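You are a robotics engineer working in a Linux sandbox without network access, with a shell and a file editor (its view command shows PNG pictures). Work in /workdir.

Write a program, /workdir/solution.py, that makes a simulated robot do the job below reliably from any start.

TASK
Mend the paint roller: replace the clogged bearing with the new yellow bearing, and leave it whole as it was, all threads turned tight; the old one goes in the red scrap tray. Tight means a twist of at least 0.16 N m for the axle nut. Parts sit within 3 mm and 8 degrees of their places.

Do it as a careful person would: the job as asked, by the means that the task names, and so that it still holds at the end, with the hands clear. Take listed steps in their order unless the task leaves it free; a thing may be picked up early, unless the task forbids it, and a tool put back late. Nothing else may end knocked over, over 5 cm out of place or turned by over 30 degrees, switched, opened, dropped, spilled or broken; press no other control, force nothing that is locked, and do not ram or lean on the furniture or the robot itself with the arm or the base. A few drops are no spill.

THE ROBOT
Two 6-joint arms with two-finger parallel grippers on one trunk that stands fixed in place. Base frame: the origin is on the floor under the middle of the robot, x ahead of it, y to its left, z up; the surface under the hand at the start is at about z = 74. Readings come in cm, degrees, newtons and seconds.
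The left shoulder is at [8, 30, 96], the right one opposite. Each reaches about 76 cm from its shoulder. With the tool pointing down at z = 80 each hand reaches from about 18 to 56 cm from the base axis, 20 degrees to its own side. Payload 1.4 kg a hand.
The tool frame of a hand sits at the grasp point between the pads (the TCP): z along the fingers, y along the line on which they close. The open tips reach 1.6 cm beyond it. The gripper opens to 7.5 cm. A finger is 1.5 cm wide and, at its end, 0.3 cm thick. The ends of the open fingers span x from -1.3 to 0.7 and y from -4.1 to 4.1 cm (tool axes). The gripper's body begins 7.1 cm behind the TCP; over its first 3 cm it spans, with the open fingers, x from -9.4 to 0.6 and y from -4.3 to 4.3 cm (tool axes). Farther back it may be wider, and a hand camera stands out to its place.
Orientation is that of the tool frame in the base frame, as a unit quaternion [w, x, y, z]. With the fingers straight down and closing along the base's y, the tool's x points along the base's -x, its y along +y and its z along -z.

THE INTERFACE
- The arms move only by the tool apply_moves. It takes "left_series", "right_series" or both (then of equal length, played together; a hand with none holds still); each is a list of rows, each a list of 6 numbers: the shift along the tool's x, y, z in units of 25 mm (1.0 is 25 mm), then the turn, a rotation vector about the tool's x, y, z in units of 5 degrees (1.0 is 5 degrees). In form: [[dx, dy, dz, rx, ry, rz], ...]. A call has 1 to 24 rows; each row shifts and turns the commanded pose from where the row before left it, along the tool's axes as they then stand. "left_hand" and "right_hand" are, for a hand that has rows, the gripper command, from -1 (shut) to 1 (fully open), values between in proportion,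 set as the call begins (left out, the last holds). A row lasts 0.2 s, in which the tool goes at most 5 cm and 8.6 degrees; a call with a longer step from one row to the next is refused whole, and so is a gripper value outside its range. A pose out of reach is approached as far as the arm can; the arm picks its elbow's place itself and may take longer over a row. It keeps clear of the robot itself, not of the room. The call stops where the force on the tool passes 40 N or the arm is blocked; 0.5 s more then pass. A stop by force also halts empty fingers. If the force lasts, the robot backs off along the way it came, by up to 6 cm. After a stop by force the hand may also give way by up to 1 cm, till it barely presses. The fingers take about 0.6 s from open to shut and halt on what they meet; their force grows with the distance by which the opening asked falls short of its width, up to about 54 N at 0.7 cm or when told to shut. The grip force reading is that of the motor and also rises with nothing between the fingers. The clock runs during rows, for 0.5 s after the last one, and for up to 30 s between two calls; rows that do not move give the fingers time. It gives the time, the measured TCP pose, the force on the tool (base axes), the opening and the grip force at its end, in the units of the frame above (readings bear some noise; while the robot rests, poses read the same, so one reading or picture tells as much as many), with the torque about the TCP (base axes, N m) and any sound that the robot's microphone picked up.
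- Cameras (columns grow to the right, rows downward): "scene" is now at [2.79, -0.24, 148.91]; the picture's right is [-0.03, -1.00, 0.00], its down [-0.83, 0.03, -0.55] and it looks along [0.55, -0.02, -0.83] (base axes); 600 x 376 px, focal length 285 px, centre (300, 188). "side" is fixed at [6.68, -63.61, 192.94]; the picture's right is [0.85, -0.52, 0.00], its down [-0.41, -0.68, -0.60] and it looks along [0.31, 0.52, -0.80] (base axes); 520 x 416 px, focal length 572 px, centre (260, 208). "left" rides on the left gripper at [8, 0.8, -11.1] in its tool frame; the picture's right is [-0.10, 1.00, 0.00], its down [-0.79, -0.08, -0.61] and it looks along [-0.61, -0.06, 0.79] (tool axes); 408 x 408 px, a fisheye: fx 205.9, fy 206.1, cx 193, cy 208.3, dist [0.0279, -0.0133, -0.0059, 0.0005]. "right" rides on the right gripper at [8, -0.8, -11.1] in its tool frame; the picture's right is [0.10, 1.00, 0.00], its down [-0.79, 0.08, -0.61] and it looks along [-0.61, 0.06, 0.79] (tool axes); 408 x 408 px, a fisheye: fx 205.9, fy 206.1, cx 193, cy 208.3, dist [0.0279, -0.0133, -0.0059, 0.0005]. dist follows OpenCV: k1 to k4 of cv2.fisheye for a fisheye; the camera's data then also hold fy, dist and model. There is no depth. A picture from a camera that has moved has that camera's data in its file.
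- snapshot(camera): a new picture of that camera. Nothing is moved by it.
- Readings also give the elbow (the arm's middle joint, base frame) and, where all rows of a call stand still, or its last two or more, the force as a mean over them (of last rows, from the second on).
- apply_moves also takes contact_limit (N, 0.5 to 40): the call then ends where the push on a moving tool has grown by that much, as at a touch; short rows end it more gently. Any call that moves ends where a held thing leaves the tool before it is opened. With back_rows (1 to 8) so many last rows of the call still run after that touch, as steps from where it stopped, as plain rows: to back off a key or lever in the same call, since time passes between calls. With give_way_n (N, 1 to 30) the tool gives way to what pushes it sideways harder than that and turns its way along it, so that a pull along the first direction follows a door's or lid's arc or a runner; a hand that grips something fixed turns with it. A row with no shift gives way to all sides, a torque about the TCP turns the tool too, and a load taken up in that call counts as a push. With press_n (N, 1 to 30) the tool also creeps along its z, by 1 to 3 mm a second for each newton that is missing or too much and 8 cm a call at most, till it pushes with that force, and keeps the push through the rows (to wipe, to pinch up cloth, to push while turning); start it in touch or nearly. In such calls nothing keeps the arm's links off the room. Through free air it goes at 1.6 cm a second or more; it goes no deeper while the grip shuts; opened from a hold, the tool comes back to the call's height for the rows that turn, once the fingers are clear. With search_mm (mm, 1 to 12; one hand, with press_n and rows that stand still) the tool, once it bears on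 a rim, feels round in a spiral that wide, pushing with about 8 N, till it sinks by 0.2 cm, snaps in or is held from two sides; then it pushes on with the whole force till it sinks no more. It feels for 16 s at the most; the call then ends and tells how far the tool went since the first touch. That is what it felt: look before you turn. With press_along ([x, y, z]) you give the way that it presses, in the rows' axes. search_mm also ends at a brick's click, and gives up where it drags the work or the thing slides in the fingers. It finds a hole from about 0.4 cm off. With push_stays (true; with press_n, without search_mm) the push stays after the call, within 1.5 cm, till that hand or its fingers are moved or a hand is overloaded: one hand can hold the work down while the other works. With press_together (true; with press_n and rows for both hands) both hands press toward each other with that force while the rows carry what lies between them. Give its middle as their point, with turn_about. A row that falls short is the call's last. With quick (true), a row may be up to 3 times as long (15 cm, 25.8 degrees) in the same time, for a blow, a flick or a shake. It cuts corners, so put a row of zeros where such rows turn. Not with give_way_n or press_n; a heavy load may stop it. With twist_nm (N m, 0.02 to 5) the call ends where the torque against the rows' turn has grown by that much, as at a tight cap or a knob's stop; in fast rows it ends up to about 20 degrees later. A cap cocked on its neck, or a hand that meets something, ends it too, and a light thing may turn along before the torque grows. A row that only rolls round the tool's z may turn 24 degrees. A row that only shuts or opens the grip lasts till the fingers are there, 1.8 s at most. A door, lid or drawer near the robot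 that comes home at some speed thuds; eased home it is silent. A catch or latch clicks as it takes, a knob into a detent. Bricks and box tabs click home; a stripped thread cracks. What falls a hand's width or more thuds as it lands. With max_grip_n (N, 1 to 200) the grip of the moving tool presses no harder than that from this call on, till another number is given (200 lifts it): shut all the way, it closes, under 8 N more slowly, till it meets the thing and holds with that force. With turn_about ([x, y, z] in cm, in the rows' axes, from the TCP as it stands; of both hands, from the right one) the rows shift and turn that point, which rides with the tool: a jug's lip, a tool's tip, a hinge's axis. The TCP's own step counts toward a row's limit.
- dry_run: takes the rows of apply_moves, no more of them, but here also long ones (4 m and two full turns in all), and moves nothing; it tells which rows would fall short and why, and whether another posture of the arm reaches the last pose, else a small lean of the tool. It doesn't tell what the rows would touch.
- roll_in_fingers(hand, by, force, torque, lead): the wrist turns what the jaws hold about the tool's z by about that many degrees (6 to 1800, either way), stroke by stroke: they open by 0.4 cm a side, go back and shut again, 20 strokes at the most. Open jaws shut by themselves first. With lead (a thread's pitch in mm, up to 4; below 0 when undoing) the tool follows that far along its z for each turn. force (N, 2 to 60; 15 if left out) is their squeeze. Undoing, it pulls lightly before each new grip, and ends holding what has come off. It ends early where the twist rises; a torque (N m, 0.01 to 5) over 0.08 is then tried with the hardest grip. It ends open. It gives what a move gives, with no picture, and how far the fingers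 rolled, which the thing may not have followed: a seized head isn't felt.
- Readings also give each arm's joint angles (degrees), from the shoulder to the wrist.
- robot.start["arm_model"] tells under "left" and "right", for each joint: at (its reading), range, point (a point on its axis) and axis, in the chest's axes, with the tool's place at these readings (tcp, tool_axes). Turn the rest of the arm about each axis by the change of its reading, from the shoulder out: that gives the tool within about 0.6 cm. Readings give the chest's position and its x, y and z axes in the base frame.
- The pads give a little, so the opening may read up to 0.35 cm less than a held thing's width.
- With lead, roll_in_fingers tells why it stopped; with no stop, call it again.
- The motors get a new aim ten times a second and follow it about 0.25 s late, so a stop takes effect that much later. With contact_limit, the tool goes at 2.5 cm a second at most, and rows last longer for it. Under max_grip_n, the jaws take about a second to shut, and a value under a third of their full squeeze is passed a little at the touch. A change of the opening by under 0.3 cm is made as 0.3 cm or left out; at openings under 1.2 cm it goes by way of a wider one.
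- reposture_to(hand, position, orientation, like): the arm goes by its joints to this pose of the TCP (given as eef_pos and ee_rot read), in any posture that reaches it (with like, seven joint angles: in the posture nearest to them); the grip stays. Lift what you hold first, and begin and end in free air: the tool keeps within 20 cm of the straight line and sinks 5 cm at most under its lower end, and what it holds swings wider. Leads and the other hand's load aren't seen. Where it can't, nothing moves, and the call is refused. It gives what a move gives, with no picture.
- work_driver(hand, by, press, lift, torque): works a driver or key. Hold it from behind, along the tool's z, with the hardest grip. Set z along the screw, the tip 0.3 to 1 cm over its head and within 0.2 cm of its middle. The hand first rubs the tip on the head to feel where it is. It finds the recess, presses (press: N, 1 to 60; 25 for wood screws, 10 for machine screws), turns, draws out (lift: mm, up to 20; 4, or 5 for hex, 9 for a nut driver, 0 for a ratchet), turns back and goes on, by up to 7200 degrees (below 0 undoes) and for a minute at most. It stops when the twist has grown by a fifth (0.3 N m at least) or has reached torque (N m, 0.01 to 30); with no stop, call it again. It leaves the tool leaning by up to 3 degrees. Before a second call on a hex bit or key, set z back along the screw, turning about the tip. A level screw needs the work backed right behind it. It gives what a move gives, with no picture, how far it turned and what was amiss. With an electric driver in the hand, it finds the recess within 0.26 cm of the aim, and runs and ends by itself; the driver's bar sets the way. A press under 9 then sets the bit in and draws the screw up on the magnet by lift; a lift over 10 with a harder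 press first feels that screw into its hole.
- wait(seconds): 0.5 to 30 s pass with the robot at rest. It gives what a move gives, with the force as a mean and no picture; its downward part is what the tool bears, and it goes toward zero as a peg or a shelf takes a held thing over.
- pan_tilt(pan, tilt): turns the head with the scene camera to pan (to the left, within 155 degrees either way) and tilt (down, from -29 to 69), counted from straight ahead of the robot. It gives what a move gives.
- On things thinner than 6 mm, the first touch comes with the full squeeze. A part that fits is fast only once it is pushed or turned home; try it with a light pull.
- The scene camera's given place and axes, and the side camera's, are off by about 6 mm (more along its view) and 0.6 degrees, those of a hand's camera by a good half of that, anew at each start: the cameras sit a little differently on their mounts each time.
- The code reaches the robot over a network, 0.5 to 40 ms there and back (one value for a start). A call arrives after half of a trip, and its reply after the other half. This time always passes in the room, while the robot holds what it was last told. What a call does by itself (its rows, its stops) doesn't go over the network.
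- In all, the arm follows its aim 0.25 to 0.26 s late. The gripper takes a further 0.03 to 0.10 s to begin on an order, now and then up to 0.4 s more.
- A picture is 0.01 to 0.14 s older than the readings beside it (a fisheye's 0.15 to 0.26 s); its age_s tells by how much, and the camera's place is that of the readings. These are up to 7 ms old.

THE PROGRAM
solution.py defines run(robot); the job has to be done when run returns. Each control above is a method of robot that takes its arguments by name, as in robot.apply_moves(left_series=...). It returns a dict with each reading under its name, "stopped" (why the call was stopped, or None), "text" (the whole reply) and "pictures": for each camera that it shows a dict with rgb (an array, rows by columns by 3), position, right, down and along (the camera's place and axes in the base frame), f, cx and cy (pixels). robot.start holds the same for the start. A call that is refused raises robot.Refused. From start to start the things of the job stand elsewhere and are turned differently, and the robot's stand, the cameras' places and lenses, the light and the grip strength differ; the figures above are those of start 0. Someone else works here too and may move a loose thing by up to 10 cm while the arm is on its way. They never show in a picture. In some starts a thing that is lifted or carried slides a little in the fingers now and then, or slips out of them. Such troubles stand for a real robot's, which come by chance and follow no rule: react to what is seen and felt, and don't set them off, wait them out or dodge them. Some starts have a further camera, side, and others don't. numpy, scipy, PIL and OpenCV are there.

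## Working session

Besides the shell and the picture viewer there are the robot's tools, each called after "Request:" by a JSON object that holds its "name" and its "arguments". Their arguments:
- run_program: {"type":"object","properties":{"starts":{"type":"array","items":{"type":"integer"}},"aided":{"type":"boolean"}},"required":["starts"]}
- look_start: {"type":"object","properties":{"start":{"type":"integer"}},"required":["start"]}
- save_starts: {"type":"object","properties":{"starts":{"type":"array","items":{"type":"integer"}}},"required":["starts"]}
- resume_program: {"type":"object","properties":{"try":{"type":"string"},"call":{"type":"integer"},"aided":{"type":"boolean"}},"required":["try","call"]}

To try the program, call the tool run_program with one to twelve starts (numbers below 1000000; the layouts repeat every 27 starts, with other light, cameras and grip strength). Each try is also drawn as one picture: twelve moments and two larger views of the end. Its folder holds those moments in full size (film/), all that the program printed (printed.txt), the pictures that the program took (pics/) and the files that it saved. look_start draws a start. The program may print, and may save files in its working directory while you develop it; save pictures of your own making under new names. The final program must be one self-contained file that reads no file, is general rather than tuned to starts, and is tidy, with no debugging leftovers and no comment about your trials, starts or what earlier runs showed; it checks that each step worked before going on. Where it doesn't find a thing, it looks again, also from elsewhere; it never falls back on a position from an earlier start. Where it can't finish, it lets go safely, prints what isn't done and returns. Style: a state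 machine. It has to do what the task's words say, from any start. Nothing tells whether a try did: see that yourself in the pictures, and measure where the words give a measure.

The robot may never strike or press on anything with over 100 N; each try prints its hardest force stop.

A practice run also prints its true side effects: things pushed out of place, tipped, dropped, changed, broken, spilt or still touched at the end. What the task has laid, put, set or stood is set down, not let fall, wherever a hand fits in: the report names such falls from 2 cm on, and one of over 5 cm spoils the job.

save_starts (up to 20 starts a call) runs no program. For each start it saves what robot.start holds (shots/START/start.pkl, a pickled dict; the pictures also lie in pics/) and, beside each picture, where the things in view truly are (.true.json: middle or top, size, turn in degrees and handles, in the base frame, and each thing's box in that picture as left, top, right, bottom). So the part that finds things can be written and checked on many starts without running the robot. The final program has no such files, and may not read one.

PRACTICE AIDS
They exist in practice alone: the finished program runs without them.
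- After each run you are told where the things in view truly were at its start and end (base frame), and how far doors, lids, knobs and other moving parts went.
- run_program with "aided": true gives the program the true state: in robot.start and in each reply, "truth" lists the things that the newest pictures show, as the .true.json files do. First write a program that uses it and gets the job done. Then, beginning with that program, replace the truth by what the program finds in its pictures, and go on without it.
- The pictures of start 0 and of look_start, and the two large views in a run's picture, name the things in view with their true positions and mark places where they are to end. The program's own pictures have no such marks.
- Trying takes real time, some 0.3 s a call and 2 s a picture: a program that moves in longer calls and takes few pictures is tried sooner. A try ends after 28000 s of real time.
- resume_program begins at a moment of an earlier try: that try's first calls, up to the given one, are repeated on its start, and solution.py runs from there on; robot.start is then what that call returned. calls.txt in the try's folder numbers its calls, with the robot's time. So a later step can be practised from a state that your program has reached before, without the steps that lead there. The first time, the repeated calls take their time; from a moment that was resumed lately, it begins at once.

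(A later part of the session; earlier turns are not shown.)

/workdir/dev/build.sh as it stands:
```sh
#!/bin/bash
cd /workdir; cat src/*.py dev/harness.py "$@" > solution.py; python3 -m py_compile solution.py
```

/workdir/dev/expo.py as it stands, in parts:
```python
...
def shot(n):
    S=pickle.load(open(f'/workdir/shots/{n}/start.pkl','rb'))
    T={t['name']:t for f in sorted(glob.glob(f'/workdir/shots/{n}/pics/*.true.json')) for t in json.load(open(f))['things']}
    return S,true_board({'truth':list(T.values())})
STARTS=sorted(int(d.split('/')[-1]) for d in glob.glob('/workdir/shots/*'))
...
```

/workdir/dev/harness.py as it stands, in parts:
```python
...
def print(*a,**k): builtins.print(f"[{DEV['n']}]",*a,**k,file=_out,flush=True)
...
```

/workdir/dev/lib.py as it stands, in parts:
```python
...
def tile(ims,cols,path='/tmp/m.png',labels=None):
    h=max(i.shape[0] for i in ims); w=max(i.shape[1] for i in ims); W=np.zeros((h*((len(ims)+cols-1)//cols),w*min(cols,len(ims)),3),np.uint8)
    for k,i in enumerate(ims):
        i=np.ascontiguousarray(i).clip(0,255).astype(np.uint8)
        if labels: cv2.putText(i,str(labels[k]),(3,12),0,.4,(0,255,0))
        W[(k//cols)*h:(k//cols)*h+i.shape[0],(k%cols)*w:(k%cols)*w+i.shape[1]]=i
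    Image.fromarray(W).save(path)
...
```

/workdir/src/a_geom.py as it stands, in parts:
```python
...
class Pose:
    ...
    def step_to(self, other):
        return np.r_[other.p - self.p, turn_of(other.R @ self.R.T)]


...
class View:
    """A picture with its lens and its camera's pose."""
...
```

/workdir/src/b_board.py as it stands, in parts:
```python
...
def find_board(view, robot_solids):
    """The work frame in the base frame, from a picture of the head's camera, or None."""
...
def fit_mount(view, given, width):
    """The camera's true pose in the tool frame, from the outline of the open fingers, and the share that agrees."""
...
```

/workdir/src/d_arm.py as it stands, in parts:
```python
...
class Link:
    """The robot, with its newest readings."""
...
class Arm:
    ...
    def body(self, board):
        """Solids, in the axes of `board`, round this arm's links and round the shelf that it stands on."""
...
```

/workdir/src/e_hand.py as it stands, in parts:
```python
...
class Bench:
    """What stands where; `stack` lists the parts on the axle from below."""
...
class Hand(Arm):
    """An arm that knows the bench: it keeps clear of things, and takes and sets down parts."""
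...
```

```bash
cd /workdir; cat > /tmp/t1.py <<'E'
exec(open('/workdir/dev/expo.py').read().split("if __name__")[0])
class Rb: pass
bad=0; errs=[]
for n in [s for s in STARTS if s>=200][:100]:
    S,B=shot(n); r=Rb(); r.start=S; link=Link(r); bench=Bench(); hands=[Hand(link,s,bench) for s in('left','right')]
    out=[]
    for h in hands:
        v=View(S['pictures'][h.side]); m,share=fit_mount(v,h.given_mounts[0],7.5); out.append(share)
    if min(out)<0.7: print(n,'mount',np.round(out,2))
    errs.append(min(out))
print(np.percentile(errs,[0,5,50]))
for n in (53,51,94,203,236,245):
    S,B=shot(n); r=Rb(); r.start=S; link=Link(r); bench=Bench(); hands=[Hand(link,s,bench) for s in('left','right')]
    print(n,[round(fit_mount(View(S['pictures'][h.side]),h.given_mounts[0],7.5)[1],2) for h in hands])
tile([View(shot(n)[0]['pictures'][c]).rgb for n,c in((53,'right'),(203,'right'),(236,'left'),(245,'left'),(234,'left'),(278,'right'))],3)
E
python3 /tmp/t1.py
```

```text
[0.76 0.83 0.92]
53 [np.float64(1.0), np.float64(1.0)]
51 [np.float64(0.99), np.float64(0.96)]
94 [np.float64(0.89), np.float64(0.98)]
203 [np.float64(1.0), np.float64(1.0)]
236 [np.float64(0.99), np.float64(1.0)]
245 [np.float64(0.94), np.float64(0.89)]
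```

View /tmp/m.png

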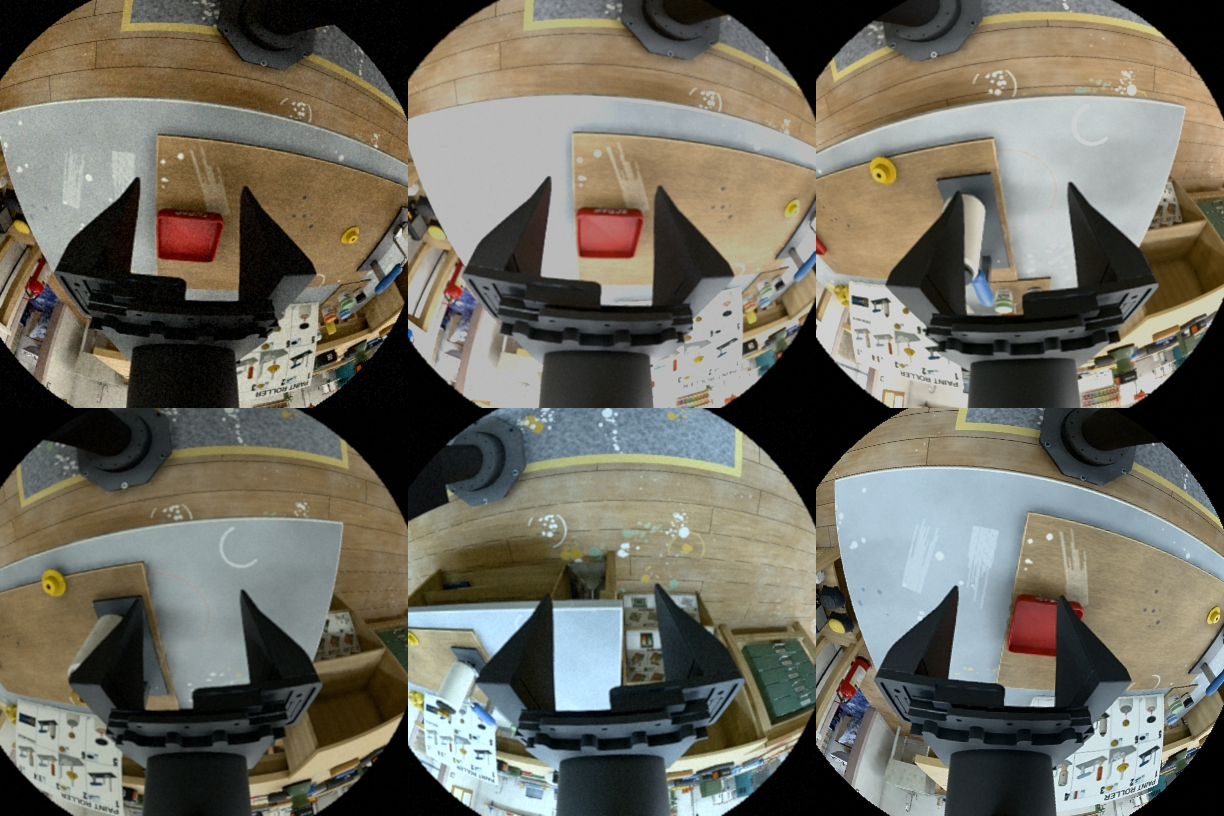

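```bash
cd /workdir; cat > /tmp/t2.py <<'E'
exec(open('/workdir/dev/expo.py').read().split("if __name__")[0])
class Rb: pass
for n in [s for s in STARTS if s>=200]:
    S,B=shot(n); r=Rb(); r.start=S; link=Link(r); bench=Bench(); hands=[Hand(link,s,bench) for s in('left','right')]
    v=View(S['pictures']['scene']); b=find_board(v,lambda pose: sum((h.body(pose) for h in hands),[]))
    print(n,None if b is None else B.step_to(b)[[0,1,2,5]],flush=True)
E
(python3 /tmp/t2.py > /tmp/t2.out 2>&1 &) ; dev/build.sh
```

```text
(no output)
```

Request:
{"name": "run_program", "arguments": {"starts": [53,203,236,245,249,234,278,280,292,241,201,221], "aided": true}}

```text
start 53: the program ran to its end; ended at 1268 s after 741 calls; force stops 1, the hardest at 40 N; side effects: none; picture: runs/043_start53/film.png
truly, at the start (base frame, cm): new yellow bearing middle [53.9, 5.4, 75.7], turned 112.0 degrees; short roller sleeve middle [48.0, 23.0, 83.3], turned -90.0 degrees; black end bearing middle [48.0, 23.0, 88.3], turned -90.0 degrees; axle nut middle [48.0, 23.0, 89.7], turned -90.0 degrees; clogged bearing middle [48.0, 23.0, 78.7], turned -90.0 degrees; roller scrap top [56.0, -28.5, 75.3], turned -90.0 degrees; red scrap tray middle [56.0, -28.5, 76.0], turned -90.0 degrees; clamped roller frame middle [55.7, 23.0, 82.6], turned -90.0 degrees; roller work board middle [57.0, -3.0, 74.4], turned -90.0 degrees; wax pot middle [79.7, 32.0, 77.1], turned -90.0 degrees; green touch-up pot middle [79.7, 24.0, 77.5], turned -90.0 degrees
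truly, at the end (base frame, cm): new yellow bearing middle [48.0, 23.0, 78.7], turned 128.0 degrees; orange roller core middle [48.0, 23.1, 83.4], turned -97.0 degrees; short roller sleeve middle [48.0, 22.9, 83.3], turned -97.0 degrees; black end bearing middle [53.3, 8.8, 75.4], turned -65.0 degrees; axle nut middle [46.7, 4.1, 75.6], turned -165.0 degrees; clogged bearing middle [44.0, -3.2, 75.7], turned 25.0 degrees; roller scrap top [56.0, -28.5, 75.3], turned -90.0 degrees; red scrap tray middle [56.0, -28.5, 76.0], turned -90.0 degrees; clamped roller frame middle [55.8, 23.0, 82.6], turned -90.0 degrees

start 203: the program ran to its end; ended at 1279 s after 793 calls; force stops 0; side effects: none; picture: runs/043_start203/film.png
truly, at the start (base frame, cm): new yellow bearing middle [49.5, 10.9, 75.7], turned 29.0 degrees; short roller sleeve middle [48.0, 23.0, 83.3], turned -90.0 degrees; black end bearing middle [48.0, 23.0, 88.3], turned -90.0 degrees; axle nut middle [48.0, 23.0, 89.7], turned -90.0 degrees; clogged bearing middle [48.0, 23.0, 78.7], turned -90.0 degrees; roller scrap top [56.0, -28.5, 75.3], turned -90.0 degrees; red scrap tray middle [56.0, -28.5, 76.0], turned -90.0 degrees; clamped roller frame middle [55.7, 23.0, 82.6], turned -90.0 degrees; roller work board middle [57.0, -3.0, 74.4], turned -90.0 degrees; wax pot middle [79.7, 32.0, 77.1], turned -90.0 degrees; green touch-up pot middle [79.7, 24.0, 77.5], turned -90.0 degrees
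truly, at the end (base frame, cm): new yellow bearing middle [47.9, 23.0, 78.7], turned 37.0 degrees; short roller sleeve middle [47.9, 23.0, 83.3], turned -127.0 degrees; black end bearing middle [48.0, 23.0, 88.3], turned -29.0 degrees; axle nut middle [48.0, 23.0, 89.7], turned -155.0 degrees; clogged bearing middle [56.0, -28.7, 76.1], turned -102.0 degrees; roller scrap top [56.0, -28.5, 75.3], turned -90.0 degrees; red scrap tray middle [56.0, -28.5, 76.0], turned -90.0 degrees; clamped roller frame middle [55.8, 23.0, 82.6], turned -90.0 degrees

start 236: the program ran to its end; ended at 1232 s after 758 calls; force stops 0; side effects: none; picture: runs/043_start236/film.png
truly, at the start (base frame, cm): new yellow bearing middle [41.7, 10.7, 75.7], turned 93.0 degrees; short roller sleeve middle [48.0, 23.0, 83.3], turned -90.0 degrees; black end bearing middle [48.0, 23.0, 88.3], turned -90.0 degrees; axle nut middle [48.0, 23.0, 89.7], turned -90.0 degrees; clogged bearing middle [48.0, 23.0, 78.7], turned -90.0 degrees; roller scrap top [56.0, -28.5, 75.3], turned -90.0 degrees; red scrap tray middle [56.0, -28.5, 76.0], turned -90.0 degrees; clamped roller frame middle [55.7, 23.0, 82.6], turned -90.0 degrees; roller work board middle [57.0, -3.0, 74.4], turned -90.0 degrees; wax pot middle [79.7, 32.0, 77.1], turned -90.0 degrees; green touch-up pot middle [79.7, 24.0, 77.5], turned -90.0 degrees
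truly, at the end (base frame, cm): new yellow bearing middle [48.0, 23.0, 78.7], turned 68.0 degrees; short roller sleeve middle [47.9, 22.9, 83.3], turned -97.0 degrees; black end bearing middle [48.0, 23.0, 88.3], turned -76.0 degrees; axle nut middle [48.0, 23.0, 89.7], turned -144.0 degrees; clogged bearing middle [55.9, -28.7, 76.1], turned 175.0 degrees; roller scrap top [56.0, -28.5, 75.3], turned -90.0 degrees; red scrap tray middle [56.0, -28.5, 76.0], turned -90.0 degrees; clamped roller frame middle [55.7, 23.0, 82.6], turned -90.0 degrees

start 245: the program ran to its end; ended at 1373 s after 842 calls; force stops 1, the hardest at 40 N; side effects: none; picture: runs/043_start245/film.png
truly, at the start (base frame, cm): new yellow bearing middle [40.6, 7.6, 75.7], turned -43.0 degrees; short roller sleeve middle [48.0, 18.0, 83.3], turned -90.0 degrees; black end bearing middle [48.0, 18.0, 88.3], turned -90.0 degrees; axle nut middle [48.0, 18.0, 89.7], turned -90.0 degrees; clogged bearing middle [48.0, 18.0, 78.7], turned -90.0 degrees; roller scrap top [56.0, -33.5, 75.3], turned -90.0 degrees; red scrap tray middle [56.0, -33.5, 76.0], turned -90.0 degrees; clamped roller frame middle [55.7, 18.0, 82.6], turned -90.0 degrees; roller work board middle [57.0, -8.0, 74.4], turned -90.0 degrees; wax pot middle [79.7, 27.0, 77.1], turned -90.0 degrees; green touch-up pot middle [79.7, 19.0, 77.5], turned -90.0 degrees
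truly, at the end (base frame, cm): new yellow bearing middle [48.0, 18.0, 78.7], turned 170.0 degrees; short roller sleeve middle [48.0, 18.0, 83.3], turned -97.0 degrees; black end bearing middle [48.0, 18.0, 88.3], turned -145.0 degrees; axle nut middle [45.1, -6.8, 75.6], turned 172.0 degrees; clogged bearing middle [44.3, 0.0, 75.7], turned 68.0 degrees; roller scrap top [56.0, -33.5, 75.3], turned -90.0 degrees; red scrap tray middle [56.0, -33.5, 76.0], turned -90.0 degrees; clamped roller frame middle [55.8, 18.0, 82.6], turned -90.0 degrees

start 249: the program ran to its end; ended at 1231 s after 755 calls; force stops 0; side effects: none; picture: runs/043_start249/film.png
truly, at the start (base frame, cm): new yellow bearing middle [34.2, 9.8, 75.7], turned -3.0 degrees; short roller sleeve middle [38.0, 28.0, 83.3], turned -90.0 degrees; black end bearing middle [38.0, 28.0, 88.3], turned -90.0 degrees; axle nut middle [38.0, 28.0, 89.7], turned -90.0 degrees; clogged bearing middle [38.0, 28.0, 78.7], turned -90.0 degrees; roller scrap top [46.0, -23.5, 75.3], turned -90.0 degrees; red scrap tray middle [46.0, -23.5, 76.0], turned -90.0 degrees; roller work board middle [47.0, 2.0, 74.4], turned -90.0 degrees; clamped roller frame middle [45.7, 28.0, 82.6], turned -90.0 degrees; yellow duster middle [81.4, -38.2, 76.3], its own corners [[71.9, -30.9, 74.1], [74.8, -39.3, 74.1], [74.0, -48.4, 74.6], [87.7, -33.5, 74.1]], 26% lying open
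truly, at the end (base frame, cm): new yellow bearing middle [38.0, 28.0, 78.7], turned -61.0 degrees; short roller sleeve middle [37.9, 27.9, 83.3], turned -91.0 degrees; black end bearing middle [38.0, 28.0, 88.3], turned -68.0 degrees; axle nut middle [38.0, 27.9, 89.7], turned -157.0 degrees; clogged bearing middle [45.8, -23.7, 76.1], turned -69.0 degrees; roller scrap top [46.0, -23.5, 75.3], turned -90.0 degrees; red scrap tray middle [46.0, -23.5, 76.0], turned -90.0 degrees

start 234: the program ran to its end; ended at 1241 s after 767 calls; force stops 0; side effects: none; picture: runs/043_start234/film.png
truly, at the start (base frame, cm): new yellow bearing middle [43.1, 8.5, 75.7], turned -60.0 degrees; short roller sleeve middle [48.0, 28.0, 83.3], turned -90.0 degrees; black end bearing middle [48.0, 28.0, 88.3], turned -90.0 degrees; axle nut middle [48.0, 28.0, 89.7], turned -90.0 degrees; clogged bearing middle [48.0, 28.0, 78.7], turned -90.0 degrees; roller scrap top [56.0, -23.5, 75.3], turned -90.0 degrees; red scrap tray middle [56.0, -23.5, 76.0], turned -90.0 degrees; roller work board middle [57.0, 2.0, 74.4], turned -90.0 degrees
truly, at the end (base frame, cm): new yellow bearing middle [48.0, 28.0, 78.7], turned -102.0 degrees; short roller sleeve middle [48.0, 27.9, 83.3], turned -96.0 degrees; black end bearing middle [48.1, 28.0, 88.3], turned -70.0 degrees; axle nut middle [48.0, 28.0, 89.7], turned -160.0 degrees; clogged bearing middle [55.8, -23.8, 76.1], turned -136.0 degrees; roller scrap top [56.0, -23.5, 75.3], turned -90.0 degrees; red scrap tray middle [56.0, -23.5, 76.0], turned -90.0 degrees

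start 278: the program ran to its end; ended at 1202 s after 724 calls; force stops 0; side effects: none; picture: runs/043_start278/film.png
truly, at the start (base frame, cm): new yellow bearing middle [42.9, 15.9, 75.7], turned -112.0 degrees; short roller sleeve middle [43.0, 28.0, 83.3], turned -90.0 degrees; black end bearing middle [43.0, 28.0, 88.3], turned -90.0 degrees; axle nut middle [43.0, 28.0, 89.7], turned -90.0 degrees; clogged bearing middle [43.0, 28.0, 78.7], turned -90.0 degrees; roller scrap top [51.0, -23.5, 75.3], turned -90.0 degrees; red scrap tray middle [51.0, -23.5, 76.0], turned -90.0 degrees; roller work board middle [52.0, 2.0, 74.4], turned -90.0 degrees
truly, at the end (base frame, cm): new yellow bearing middle [43.0, 28.0, 78.7], turned 168.0 degrees; short roller sleeve middle [43.0, 27.9, 83.3], turned -83.0 degrees; black end bearing middle [43.1, 28.0, 88.3], turned -68.0 degrees; axle nut middle [43.0, 27.9, 89.7], turned -114.0 degrees; clogged bearing middle [50.9, -23.9, 76.1], turned -91.0 degrees; roller scrap top [51.0, -23.5, 75.3], turned -90.0 degrees; red scrap tray middle [51.0, -23.5, 76.0], turned -90.0 degrees

start 280: the program ran to its end; ended at 1186 s after 710 calls; force stops 0; side effects: none; picture: runs/043_start280/film.png
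truly, at the start (base frame, cm): new yellow bearing middle [43.2, 0.7, 75.7], turned 127.0 degrees; short roller sleeve middle [43.0, 23.0, 83.3], turned -90.0 degrees; black end bearing middle [43.0, 23.0, 88.3], turned -90.0 degrees; axle nut middle [43.0, 23.0, 89.7], turned -90.0 degrees; clogged bearing middle [43.0, 23.0, 78.7], turned -90.0 degrees; roller scrap top [51.0, -28.5, 75.3], turned -90.0 degrees; red scrap tray middle [51.0, -28.5, 76.0], turned -90.0 degrees; clamped roller frame middle [50.7, 23.0, 82.6], turned -90.0 degrees; roller work board middle [52.0, -3.0, 74.4], turned -90.0 degrees; wax pot middle [74.7, 32.0, 77.1], turned -90.0 degrees; green touch-up pot middle [74.7, 24.0, 77.5], turned -90.0 degrees
truly, at the end (base frame, cm): new yellow bearing middle [43.0, 23.0, 78.7], turned 125.0 degrees; short roller sleeve middle [42.8, 22.9, 83.3], turned -84.0 degrees; black end bearing middle [42.9, 23.0, 88.3], turned -79.0 degrees; axle nut middle [43.0, 23.0, 89.7], turned -150.0 degrees; clogged bearing middle [50.9, -28.5, 76.1], turned -98.0 degrees; roller scrap top [51.0, -28.5, 75.3], turned -90.0 degrees; red scrap tray middle [51.0, -28.5, 76.0], turned -90.0 degrees; clamped roller frame middle [50.7, 23.0, 82.6], turned -90.0 degrees

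start 292: the program ran to its end; ended at 1237 s after 761 calls; force stops 0; side effects: none; picture: runs/043_start292/film.png
truly, at the start (base frame, cm): new yellow bearing middle [43.1, 14.4, 75.7], turned -36.0 degrees; short roller sleeve middle [43.0, 33.0, 83.3], turned -90.0 degrees; black end bearing middle [43.0, 33.0, 88.3], turned -90.0 degrees; axle nut middle [43.0, 33.0, 89.7], turned -90.0 degrees; clogged bearing middle [43.0, 33.0, 78.7], turned -90.0 degrees; roller scrap top [51.0, -18.5, 75.3], turned -90.0 degrees; red scrap tray middle [51.0, -18.5, 76.0], turned -90.0 degrees; roller work board middle [52.0, 7.0, 74.4], turned -90.0 degrees; clamped roller frame middle [50.7, 33.0, 82.6], turned -90.0 degrees
truly, at the end (base frame, cm): new yellow bearing middle [43.0, 32.9, 78.7], turned 108.0 degrees; short roller sleeve middle [42.9, 32.7, 83.3], turned -94.0 degrees; black end bearing middle [43.0, 32.8, 88.3], turned -108.0 degrees; axle nut middle [43.0, 32.9, 89.7], turned -108.0 degrees; clogged bearing middle [50.4, -18.9, 76.1], turned 68.0 degrees; roller scrap top [51.0, -18.5, 75.3], turned -90.0 degrees; red scrap tray middle [51.0, -18.5, 76.0], turned -90.0 degrees

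start 241: the program ran to its end; ended at 1470 s after 941 calls; force stops 0; side effects: none; picture: runs/043_start241/film.png
truly, at the start (base frame, cm): new yellow bearing middle [45.2, -4.6, 75.7], turned 104.0 degrees; short roller sleeve middle [48.0, 18.0, 83.3], turned -90.0 degrees; black end bearing middle [48.0, 18.0, 88.3], turned -90.0 degrees; axle nut middle [48.0, 18.0, 89.7], turned -90.0 degrees; clogged bearing middle [48.0, 18.0, 78.7], turned -90.0 degrees; roller scrap top [56.0, -33.5, 75.3], turned -90.0 degrees; red scrap tray middle [56.0, -33.5, 76.0], turned -90.0 degrees; clamped roller frame middle [55.7, 18.0, 82.6], turned -90.0 degrees; roller work board middle [57.0, -8.0, 74.4], turned -90.0 degrees; wax pot middle [79.7, 27.0, 77.1], turned -90.0 degrees; green touch-up pot middle [79.7, 19.0, 77.5], turned -90.0 degrees
truly, at the end (base frame, cm): new yellow bearing middle [48.0, 18.0, 78.7], turned 123.0 degrees; short roller sleeve middle [47.9, 18.0, 83.3], turned -139.0 degrees; black end bearing middle [48.0, 18.0, 88.3], turned -129.0 degrees; axle nut middle [48.0, 18.1, 89.7], turned -130.0 degrees; clogged bearing middle [55.8, -33.7, 76.1], turned 163.0 degrees; roller scrap top [56.0, -33.5, 75.3], turned -90.0 degrees; red scrap tray middle [56.0, -33.5, 76.0], turned -90.0 degrees; clamped roller frame middle [55.7, 18.0, 82.6], turned -90.0 degrees

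start 201: the program ran to its end; ended at 1472 s after 900 calls; force stops 0; side effects: none; picture: runs/043_start201/film.png
truly, at the start (base frame, cm): new yellow bearing middle [27.6, -20.5, 75.7], turned -169.0 degrees; short roller sleeve middle [43.1, -10.6, 83.3], turned -135.0 degrees; black end bearing middle [43.1, -10.6, 88.3], turned -135.0 degrees; axle nut middle [43.1, -10.6, 89.7], turned -135.0 degrees; clogged bearing middle [43.1, -10.6, 78.7], turned -135.0 degrees; roller scrap top [12.4, -52.7, 75.3], turned -135.0 degrees; roller work board middle [31.1, -35.4, 74.4], turned -135.0 degrees; clamped roller frame middle [48.6, -16.1, 82.6], turned -135.0 degrees; green touch-up pot middle [66.3, -32.3, 77.5], turned -135.0 degrees; wax pot middle [71.9, -26.7, 77.1], turned -135.0 degrees; roller leaflet middle [51.7, -62.2, 87.3], turned -131.0 degrees; orange touch-up pot middle [73.3, -39.4, 77.5], turned -135.0 degrees; red scrap tray middle [12.4, -52.7, 76.0], turned -135.0 degrees; touch-up goods board middle [76.2, -36.6, 74.4], turned -135.0 degrees; blue touch-up pot middle [79.0, -33.7, 77.5], turned -135.0 degrees; filler stick middle [80.4, -46.5, 79.3], turned -135.0 degrees
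truly, at the end (base frame, cm): new yellow bearing middle [43.1, -10.7, 78.7], turned -130.0 degrees; short roller sleeve middle [43.1, -10.7, 83.3], turned -136.0 degrees; black end bearing middle [43.1, -10.7, 88.4], turned -129.0 degrees; axle nut middle [43.1, -10.6, 89.7], turned 143.0 degrees; clogged bearing middle [12.3, -52.7, 76.1], turned 67.0 degrees; roller scrap top [12.4, -52.7, 75.3], turned -135.0 degrees; roller work board middle [31.1, -35.4, 74.4], turned -135.0 degrees; roller leaflet middle [51.7, -62.2, 87.3], turned -131.0 degrees; red scrap tray middle [12.4, -52.7, 76.0], turned -135.0 degrees; clamped roller frame middle [48.6, -16.1, 82.6], turned -135.0 degrees; green touch-up pot middle [66.3, -32.3, 77.5], turned -135.0 degrees

start 221: the program ran to its end; ended at 1186 s after 711 calls; force stops 0; side effects: none; picture: runs/043_start221/film.png
truly, at the start (base frame, cm): new yellow bearing middle [36.2, 10.3, 75.7], turned -19.0 degrees; short roller sleeve middle [43.0, 23.0, 83.3], turned -90.0 degrees; black end bearing middle [43.0, 23.0, 88.3], turned -90.0 degrees; axle nut middle [43.0, 23.0, 89.7], turned -90.0 degrees; clogged bearing middle [43.0, 23.0, 78.7], turned -90.0 degrees; roller scrap top [51.0, -28.5, 75.3], turned -90.0 degrees; red scrap tray middle [51.0, -28.5, 76.0], turned -90.0 degrees; clamped roller frame middle [50.7, 23.0, 82.6], turned -90.0 degrees; roller work board middle [52.0, -3.0, 74.4], turned -90.0 degrees; wax pot middle [74.7, 32.0, 77.1], turned -90.0 degrees; green touch-up pot middle [74.7, 24.0, 77.5], turned -90.0 degrees
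truly, at the end (base frame, cm): new yellow bearing middle [42.9, 23.1, 78.7], turned -55.0 degrees; short roller sleeve middle [42.9, 23.0, 83.3], turned -89.0 degrees; black end bearing middle [43.0, 23.1, 88.3], turned -79.0 degrees; axle nut middle [42.9, 23.0, 89.7], turned 161.0 degrees; clogged bearing middle [50.6, -28.7, 76.1], turned -113.0 degrees; roller scrap top [51.0, -28.5, 75.3], turned -90.0 degrees; red scrap tray middle [51.0, -28.5, 76.0], turned -90.0 degrees; clamped roller frame middle [50.7, 23.0, 82.6], turned -90.0 degrees
```

```bash
cd /workdir; ls runs | tail -16; cat dev/summ.sh dev/seg.sh; for s in 53 245 241 201; do echo == $s; grep -n "Trouble\|STOPPED\|SOUND\|Not done\|Traceback\|Error" runs/043_start$s/out.txt | cut -c1-200 | head -30; done; grep -c None /tmp/t2.out; wc -l /tmp/t2.out
```

```text
036_start66
036_start67
036_start93
037_start0
043_start201
043_start203
043_start221
043_start234
043_start236
043_start241
043_start245
043_start249
043_start278
043_start280
043_start292
043_start53
#!/bin/bash
cd /workdir; for d in runs/$1*; do echo "== $d: $(grep -c 'after tap' $d/out.txt) taps; $(grep -o '^\[[0-9]*\] \(unscrew\|take_off\|put_on\|seat\|screw_on\|tighten\|scrap\|finish\|search\|give_up\)' $d/out.txt | sed 's/\[//; s/\] \(...\).*/\1/' | tr '\n' ' ')"; grep "STOP\|SOUND\|Trouble\|Error\|Not done" $d/out.txt | grep -v "stopped in row.*torque grew" | cut -c1-130 | head -${2:-8}; done
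#!/bin/bash
# seg.sh RUN a b [width]
awk -v a=$2 -v b=$3 '{n=substr($1,2,length($1)-2)+0; if(n>=a&&n<=b)print}' /workdir/runs/$1/out.txt | sed 's/  */ /g; s/\[ /[/g; s/ \]/]/g' | cut -c1-${4:-190}
== 53
303:[499] STOPPED stopped in row 2 (left hand): the force on the tool passed its limit at 40 N (the readings are from after the stop); the commanded pose is now the measured one
304:[500] Trouble: the left arm was stopped: stopped in row 2 (left hand): the force on the tool passed its limit at 40 N (the readings are from after the stop); the commanded pose is now the measured
343:[535] Trouble: a pose is out of the left arm's reach.
369:[553] Trouble: a pose is out of the left arm's reach.
396:[571] Trouble: a pose is out of the left arm's reach.
422:[589] Trouble: a pose is out of the left arm's reach.
449:[607] Trouble: a pose is out of the left arm's reach.
475:[625] Trouble: a pose is out of the left arm's reach.
501:[645] Trouble: a pose is out of the left arm's reach.
527:[663] Trouble: a pose is out of the left arm's reach.
554:[681] Trouble: a pose is out of the left arm's reach.
580:[699] Trouble: a pose is out of the left arm's reach.
606:[719] Trouble: a pose is out of the left arm's reach.
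632:[737] Trouble: a pose is out of the left arm's reach.
637:[741] Not done: the end bearing is not on the axle; the nut is not on the axle; the nut is not tightened; the clogged bearing is not in the tray
== 245
269:[469] Trouble: the end bearing is not where it was.
374:[620] STOPPED stopped in row 5 (left hand): the force on the tool passed its limit at 40 N (the readings are from after the stop); the commanded pose is now the measured one
375:[621] Trouble: the left arm was stopped: stopped in row 5 (left hand): the force on the tool passed its limit at 40 N (the readings are from after the stop); the commanded pose is now the measured
410:[663] Trouble: the left hand cannot get at the nut.
434:[681] Trouble: a pose is out of the left arm's reach.
458:[698] Trouble: a pose is out of the left arm's reach.
482:[716] Trouble: the left hand cannot get at the nut.
506:[734] Trouble: a pose is out of the left arm's reach.
530:[752] Trouble: a pose is out of the left arm's reach.
554:[770] Trouble: a pose is out of the left arm's reach.
578:[787] Trouble: the left hand cannot get at the nut.
602:[804] Trouble: a pose is out of the left arm's reach.
626:[821] Trouble: a pose is out of the left arm's reach.
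650:[838] Trouble: the left hand cannot get at the nut.
655:[842] Not done: the nut is not on the axle; the nut is not tightened; the clogged bearing is not in the tray
== 241
276:[455] Trouble: the end bearing is not where it was.
303:[476] Trouble: the end bearing is not between the fingers.
330:[497] Trouble: the end bearing is not between the fingers.
357:[518] Trouble: the end bearing is not between the fingers.
384:[539] Trouble: the end bearing is not between the fingers.
415:[567] STOPPED stopped in row 3 (left hand): the held thing left the tool; the commanded pose is now the measured one
416:[568] Trouble: the left arm was stopped: stopped in row 3 (left hand): the held thing left the tool; the commanded pose is now the measured one.
605:[843] STOPPED stopped in row 21 (left hand): the held thing left the tool; the commanded pose is now the measured one
== 201
0
100 /tmp/t2.out
```

```bash
cd /workdir; dev/seg.sh 043_start53 470 555 200
```

```text
[470] after carry part [-0.1 0.06 15.57] lag [-0. -1. 0.2 -0.4 0.2 0.4] F [5.1, -1.7, 1.5] T [-0.01, 0.01, -0.07] w 4.42 19.2
[470] align [-0.07 0.01 15.55] 0.06 3
[472] settle 2 calls [0.03 -0.05 -0.02] -> [-0.02 0.03 0.06] 0.2 deg
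[474] fit end bearing [0. 0.12 15.53] tilt 0.4 moved [-0.01 0. -0.] agree 0.89 col 1.00 | err [-0.1 0.02 0.08] tilt 1 foot 15.5
[476] settle 2 calls [-0.03 -0.09 0.01] -> [-0.04 -0.02 0.03] 0.9 deg
[478] fit end bearing [-0.01 0.03 15.52] tilt 0.5 moved [0. 0. 0.] agree 0.91 col 0.99 | err [-0.11 0.03 0.07] tilt 1 foot 15.4
[481] fit end bearing [-0.14 0.07 14.68] tilt 0.5 moved [-0.01 -0. 0.] agree 0.89 col 0.98 | err [-0.13 0.07 0.03] tilt 0 foot 14.6
[481] after tap part [-0.13 0.06 14.71] lag [-0.1 1. -0.2 0.1 0.1 -0.2] F [-2.6, -0.5, -0.1] T [-0.05, 0.01, 0.0] w 4.42 18.9
[481] = tap 14.68
[481] = slip_over [-0.11 0.02]
[481] seat
[482] after carry part [-0.02 -0.06 14.26] lag [0.1 -0.9 0.9 -1.1 0.5 -0.3] F [2.6, -0.1, 0.2] T [-0.07, 0.05, 0.0] w 4.42 18.9
[482] align [0.01 0. 13.8] 0.1 2
[486] settle 4 calls [0.03 0.07 -0.46] -> [0.04 -0.07 0.] 0.8 deg
[488] fit end bearing [-0.04 0.04 13.78] tilt 0.8 moved [0. -0.01 -0.02] agree 0.64 col 0.90 | err [-0.13 0.04 0.03] tilt 1 foot 13.7
[488] fit end bearing [0.06 0.02 13.67] tilt 0.1 moved [0.1 -0.03 -0.13] agree 0.76 col 0.93 | err [-0.04 0.02 -0.08] tilt 1 foot 13.7
[489] after carry part [-0.05 -0.04 13.25] lag [0. -0.8 1.7 -2.1 0.3 0.2] F [5.8, 0.0, 3.9] T [0.0, 0.03, -0.03] w 4.38 18.3
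[491] fit end bearing [-0.01 0.08 13.23] tilt 0.4 moved [0.03 0.01 -0.02] agree 0.79 col 1.00 | err [-0.01 0.08 -0.02] tilt 0 foot 13.2
[491] press [0.01 0. 12.9]
[493] after shut part [-0.01 0.05 13.27] lag [0. -0.1 0.6 -1.1 0.3 0.1] F [4.0, -0.1, 1.7] T [0.01, 0.07, -0.01] w 4.35 48.5
[499] STOPPED stopped in row 2 (left hand): the force on the tool passed its limit at 40 N (the readings are from after the stop); the commanded pose is now the measured one
[500] Trouble: the left arm was stopped: stopped in row 2 (left hand): the force on the tool passed its limit at 40 N (the readings are from after the stop); the commanded pose is now the measured one
[501] TRUE clogged bearing [-4. -26.2 0.8] tilt 0 foot 0.0 | believed [-4.01 -25.89 0.]
[501] TRUE new bearing [0. 0. 3.8] tilt 0 foot 3.0 | believed [-0.04 0.06 3.]
[501] TRUE sleeve [0. -0.1 8.4] tilt 0 foot 3.5 | believed [-0.05 -0.02 3.5]
[501] TRUE end bearing [0. 0. 13.5] tilt 0 foot 12.9 | believed [-0.01 0.08 13.23]
[501] TRUE nut [-1.3 -18.9 0.7] tilt 0 foot 0.0 | believed [-1.24 -18.79 0.]
[501] recover
[502] after carry part [-0.09 0.01 16.42] lag [0. -0.9 -0.8 0.6 -0.3 0.1] F [-3.3, 0.4, -3.4] T [0.0, -0.1, 0.03] w 4.32 46.3
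[504] fit end bearing [-0.01 0.06 16.44] tilt 0.5 moved [0.05 -0.02 0.03] agree 1.00 col 1.00 | err [-0. 0.06 -0.01] tilt 0 foot 16.4
[504] set_down [5. -14. 0.]
[504] travel [4.45 -14. 4.61]
[509] fit end bearing [4.89 -14.12 2.87] tilt 0.3 moved [-0.01 -0. 0.01] agree 1.00 col 0.90 | err [-0.01 -0.02 0.12] tilt 1 foot 2.7
[510] after carry part [4.62 -13.92 0.52] lag [0.1 1. -0.9 -0.2 0.6 0.2] F [-7.0, 4.2, 0.5] T [0.02, 0.13, -0.05] w 4.32 46.7
[510] settle 0 calls [0.38 -0.08 0.08] -> [0.38 -0.08 0.08] 0.7 deg
[511] after carry part [5.23 -14.14 0.16] lag [0.1 0.8 0. -0.7 0.6 -0.3] F [-4.4, 1.4, 1.4] T [-0.02, 0.09, 0.01] w 4.32 46.0
[513] low board agreement 0.53
[513] fit end bearing [5.19 -14.14 0.14] tilt 0.5 moved [-0.02 0. 0.01] agree 0.94 col 0.80 | err [-0.01 0.06 0.09] tilt 1 foot 0.0
[513] let_go end bearing [5.19 -14.14 0.]
[518] fit end bearing [5.32 -14.19 0.03] tilt 0.2 moved [0.13 -0.05 0.03] agree 0.91 col 0.89 | err [0.02 0.01 0.08] tilt 0 foot 0.0
[518] inspect
[518] park
[518] travel [-5.88 0.86 21.25]
[523] park
[523] travel [-5.88 0.86 21.25]
[526] fit sleeve [-0. -0.01 3.48] tilt 0.3 moved [-0.01 -0.03 -0.02] agree 0.97 col 1.00 | err [-0.03 0.11 0.03] tilt 0 foot 3.5
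[526] fit sleeve [-0.53 0.1 4.64] tilt 0.3 moved [-0.54 0.07 -0.06] agree 0.65 col 0.76 | err [-0.51 0.19 1.19] tilt 0 foot 3.5
[526] = seen_on_axle True
[526] travel [-8.56 -8.46 21.25]
[529] fit clogged bearing [-4. -26.18 0.] tilt 0.0 moved [0.01 -0.3 0.] agree 0.74 col 0.99 | err [-0. 0.02 0.05] tilt 0 foot 0.0
[529] fit end bearing [5.25 -14.17 -0.] tilt 0.1 moved [-0.07 0.02 -0.] agree 1.00 col 1.00 | err [-0.05 0.03 0.05] tilt 0 foot 0.0
[529] fit nut [-1.3 -18.91 -0.] tilt 0.0 moved [-0.06 -0.11 -0.] agree 0.94 col 1.00 | err [-0. -0.01 0.05] tilt 0 foot 0.0
[529] search
[529] put_on
[529] fetch end bearing left (10,)
[529] park
[529] approach end bearing 10 0.0
[530] travel [5.24 -14.32 4.24]
[535] low board agreement 0.57
[535] fit end bearing [5.5 -14.1 0.04] tilt 0.1 moved [0.25 0.07 0.04] agree 0.96 col 0.95 | err [0.2 0.1 0.09] tilt 0 foot 0.0
[535] Trouble: a pose is out of the left arm's reach.
[536] TRUE clogged bearing [-4. -26.2 0.8] tilt 0 foot 0.0 | believed [-4. -26.18 0.]
[536] TRUE new bearing [0. 0. 3.8] tilt 0 foot 3.0 | believed [0.01 0.02 3.]
[536] TRUE sleeve [0. -0.1 8.4] tilt 0 foot 3.5 | believed [-0. -0.01 3.5]
[536] TRUE end bearing [5.3 -14.2 0.5] tilt 0 foot 0.0 | believed [5.5 -14.1 0.]
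[536] TRUE nut [-1.3 -18.9 0.7] tilt 0 foot 0.0 | believed [-1.3 -18.91 0.]
[536] recover
[536] inspect
[536] park
[536] travel [-5.88 0.86 21.25]
[541] park
[541] travel [-5.88 0.86 21.25]
[544] fit sleeve [0.01 -0.01 3.47] tilt 0.3 moved [-0. -0.03 -0.03] agree 0.97 col 1.00 | err [-0.02 0.1 0.02] tilt 0 foot 3.5
[544] fit sleeve [-0.64 0.12 4.62] tilt 0.3 moved [-0.64 0.09 -0.08] agree 0.63 col 0.90 | err [-0.66 0.22 1.17] tilt 0 foot 3.5
[544] = seen_on_axle True
[544] travel [-8.56 -8.46 21.25]
[547] fit clogged bearing [-4.01 -26.16 0.] tilt 0.1 moved [-0.01 0.02 0.] agree 0.75 col 1.00 | err [-0.01 0.03 0.05] tilt 0 foot 0.0
[547] fit end bearing [5.25 -14.15 -0.01] tilt 0.1 moved [-0.24 -0.05 -0.01] agree 1.00 col 1.00 | err [-0.05 0.05 0.04] tilt 0 foot 0.0
[547] fit nut [-1.29 -18.89 -0.] tilt 0.0 moved [0.01 0.01 -0.] agree 0.88 col 1.00 | err [0.01 0.01 0.05] tilt 0 foot 0.0
[547] search
[547] put_on
[547] fetch end bearing left (10,)
[547] park
[547] approach end bearing 10 0.0
[548] travel [5.36 -14.04 4.24]
[553] fit end bearing [5.46 -14.18 0.] tilt 0.1 moved [0.21 -0.03 0.] agree 0.99 col 0.95 | err [0.16 0.02 0.05] tilt 0 foot 0.0
[553] Trouble: a pose is out of the left arm's reach.
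[554] TRUE clogged bearing [-4. -26.2 0.8] tilt 0 foot 0.0 | believed [-4.01 -26.16 0.]
[554] TRUE new bearing [0. 0. 3.8] tilt 0 foot 3.0 | believed [0.01 0.03 3.]
[554] TRUE sleeve [0. -0.1 8.4] tilt 0 foot 3.5 | believed [0.01 -0.01 3.5]
[554] TRUE end bearing [5.3 -14.2 0.5] tilt 0 foot 0.0 | believed [5.46 -14.18 0.]
[554] TRUE nut [-1.3 -18.9 0.7] tilt 0 foot 0.0 | believed [-1.29 -18.89 0.]
[554] recover
[554] inspect
[554] park
[554] travel [-5.88 0.86 21.25]
```

```bash
cd /workdir; dev/seg.sh 043_start245 598 682 200
```

```text
[599] fit end bearing [-0.04 0.04 13.74] tilt 0.8 moved [0.01 -0. -0.01] agree 0.65 col 0.98 | err [-0.13 0.04 -0.01] tilt 1 foot 13.7
[599] fit end bearing [-0. 0.03 13.69] tilt 1.5 moved [0.04 -0.02 -0.06] agree 0.67 col 0.99 | err [-0.09 0.02 -0.06] tilt 1 foot 13.7
[600] after carry part [-0.05 -0.09 12.97] lag [0.1 -0.7 0.9 -1.3 -0.1 0.1] F [4.9, -0.9, 2.5] T [0.03, 0.13, -0.03] w 4.59 16.4
[602] fit end bearing [-0. 0.02 12.92] tilt 0.4 moved [0.02 -0.01 0.] agree 0.86 col 1.00 | err [-0.1 0.02 -0.03] tilt 0 foot 12.9
[604] fit end bearing [-0.01 0.02 12.9] tilt 0.7 moved [-0. 0. -0.] agree 0.90 col 1.00 | err [-0.1 0.02 -0.05] tilt 0 foot 12.9
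[604] let_go end bearing [-0. -0.01 12.9]
[609] fit end bearing [-0.03 0.04 12.88] tilt 0.2 moved [-0.03 0.02 -0.02] agree 0.96 col 1.00 | err [-0.03 0.04 0.03] tilt 0 foot 12.9
[609] put_on
[609] fetch nut left (10,)
[609] park
[609] approach nut 10 0.0
[610] travel [-3.23 -24.42 4.64]
[615] fit nut [-3.11 -25.04 0.] tilt 0.1 moved [0.01 -0.51 0.] agree 0.94 col 0.90 | err [-0.01 -0.54 0.05] tilt 0 foot 0.0
[619] fit nut [-3.09 -25.52 0.01] tilt 0.1 moved [0.03 -0.48 0.01] agree 0.92 col 0.87 | err [0.01 -1.02 0.06] tilt 0 foot 0.0
[620] STOPPED stopped in row 5 (left hand): the force on the tool passed its limit at 40 N (the readings are from after the stop); the commanded pose is now the measured one
[621] Trouble: the left arm was stopped: stopped in row 5 (left hand): the force on the tool passed its limit at 40 N (the readings are from after the stop); the commanded pose is now the measured one
[622] TRUE clogged bearing [-3.7 -18. 0.8] tilt 0 foot 0.0 | believed [-3.67 -18.01 0.]
[622] TRUE new bearing [0. 0. 3.8] tilt 0 foot 3.0 | believed [0.02 -0.01 3.]
[622] TRUE sleeve [0. 0. 8.4] tilt 0 foot 3.5 | believed [-0. -0.04 3.5]
[622] TRUE end bearing [0. 0. 13.4] tilt 0 foot 12.9 | believed [-0.03 0.04 12.9]
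[622] TRUE nut [-3.1 -24.5 0.7] tilt 0 foot 0.0 | believed [-3.09 -25.52 0.]
[622] recover
[622] inspect
[622] park
[622] travel [-6.59 1.98 21.25]
[627] park
[627] travel [-6.59 1.98 21.25]
[630] fit end bearing [0.02 0.01 12.9] tilt 0.1 moved [0.01 0.02 -0.] agree 0.76 col 0.83 | err [0.02 0.01 0.05] tilt 0 foot 12.9
[630] = seen_on_axle True
[630] travel [-9.99 -5.83 21.25]
[633] fit clogged bearing [-3.65 -18. -0.] tilt 0.1 moved [0.03 0.01 -0.] agree 0.67 col 1.00 | err [0.05 -0. 0.05] tilt 0 foot 0.0
[633] fit nut [-3.11 -24.52 -0.02] tilt 0.0 moved [-0.03 1. -0.02] agree 0.98 col 0.99 | err [-0.01 -0.02 0.03] tilt 0 foot 0.0
[633] search
[633] put_on
[633] fetch nut left (10,)
[633] park
[633] approach nut 10 0.0
[634] travel [-3.26 -24.48 4.64]
[638] low board agreement 0.6
[638] fit nut [-3.03 -24.65 0.] tilt 0.0 moved [0.09 -0.13 0.] agree 0.89 col 0.94 | err [0.07 -0.15 0.05] tilt 0 foot 0.0
[642] low board agreement 0.57
[642] fit nut [-2.95 -24.55 0.02] tilt 0.1 moved [0.08 0.11 0.02] agree 0.88 col 0.87 | err [0.15 -0.05 0.07] tilt 0 foot 0.0
[651] settle 8 calls [0.12 -0.14 0.39] -> [0.14 -0.14 0.05] 0.8 deg
[651] = approach True
[653] after shut tcp [-2.9 -24.8 2.59] lag [0. 0. 0.5 -0.3 0. -0.1] F [-7.8, 7.8, -0.7] T [-0.1, -0.08, -0.02] w 2.63 16.3
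[655] fit nut [-2.54 -24.9 0.07] tilt 0.1 moved [0.4 -0.35 0.07] agree 0.72 col 0.80 | err [0.46 -0.1 -0.38] tilt 0 foot 0.4
[655] let_go nut [-2.95 -24.55 0.]
[658] approach nut 10 0.0
[659] travel [-2.99 -24.4 4.64]
[663] fit nut [-2.95 -25.58 0.01] tilt 0.1 moved [-0. -1.03 0.01] agree 0.77 col 0.91 | err [-0.05 -0.78 0.06] tilt 0 foot 0.0
[663] Trouble: the left hand cannot get at the nut.
[664] TRUE clogged bearing [-3.7 -18. 0.8] tilt 0 foot 0.0 | believed [-3.65 -18. 0.]
[664] TRUE new bearing [0. 0. 3.8] tilt 0 foot 3.0 | believed [0.02 -0.01 3.]
[664] TRUE sleeve [0. 0. 8.4] tilt 0 foot 3.5 | believed [0.02 -0.01 3.5]
[664] TRUE end bearing [0. 0. 13.4] tilt 0 foot 12.9 | believed [0.02 0.01 12.9]
[664] TRUE nut [-2.9 -24.8 0.7] tilt 0 foot 0.0 | believed [-2.95 -25.58 0.]
[664] recover
[664] inspect
[664] park
[664] travel [-6.59 1.98 21.25]
[669] park
[669] travel [-6.59 1.98 21.25]
[672] fit end bearing [0.06 0. 12.91] tilt 0.1 moved [0.04 0.02 0.01] agree 0.86 col 0.82 | err [0.06 -0. 0.06] tilt 0 foot 12.9
[672] = seen_on_axle True
[672] travel [-9.99 -5.83 21.25]
[675] fit clogged bearing [-3.67 -18. -0.] tilt 0.1 moved [-0.02 0. -0.] agree 0.62 col 1.00 | err [0.03 0. 0.05] tilt 0 foot 0.0
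[675] fit nut [-2.98 -24.85 -0.01] tilt 0.0 moved [-0.04 0.73 -0.01] agree 0.89 col 0.98 | err [-0.08 -0.05 0.04] tilt 0 foot 0.0
[675] search
[675] put_on
[675] fetch nut left (10,)
[675] park
[675] approach nut 10 0.0
[676] travel [-3.13 -24.89 4.64]
[681] fit nut [-2.77 -25.22 0.02] tilt 0.0 moved [0.21 -0.37 0.02] agree 0.94 col 0.87 | err [0.13 -0.42 0.07] tilt 0 foot 0.0
[681] Trouble: a pose is out of the left arm's reach.
[682] TRUE clogged bearing [-3.7 -18. 0.8] tilt 0 foot 0.0 | believed [-3.67 -18. 0.]
[682] TRUE new bearing [0. 0. 3.8] tilt 0 foot 3.0 | believed [0.01 -0.01 3.]
[682] TRUE sleeve [0. 0. 8.4] tilt 0 foot 3.5 | believed [0.01 -0.01 3.5]
[682] TRUE end bearing [0. 0. 13.4] tilt 0 foot 12.9 | believed [0.06 0. 12.9]
[682] TRUE nut [-2.9 -24.8 0.7] tilt 0 foot 0.0 | believed [-2.77 -25.22 0.]
[682] recover
[682] inspect
[682] park
[682] travel [-6.59 1.98 21.25]
```

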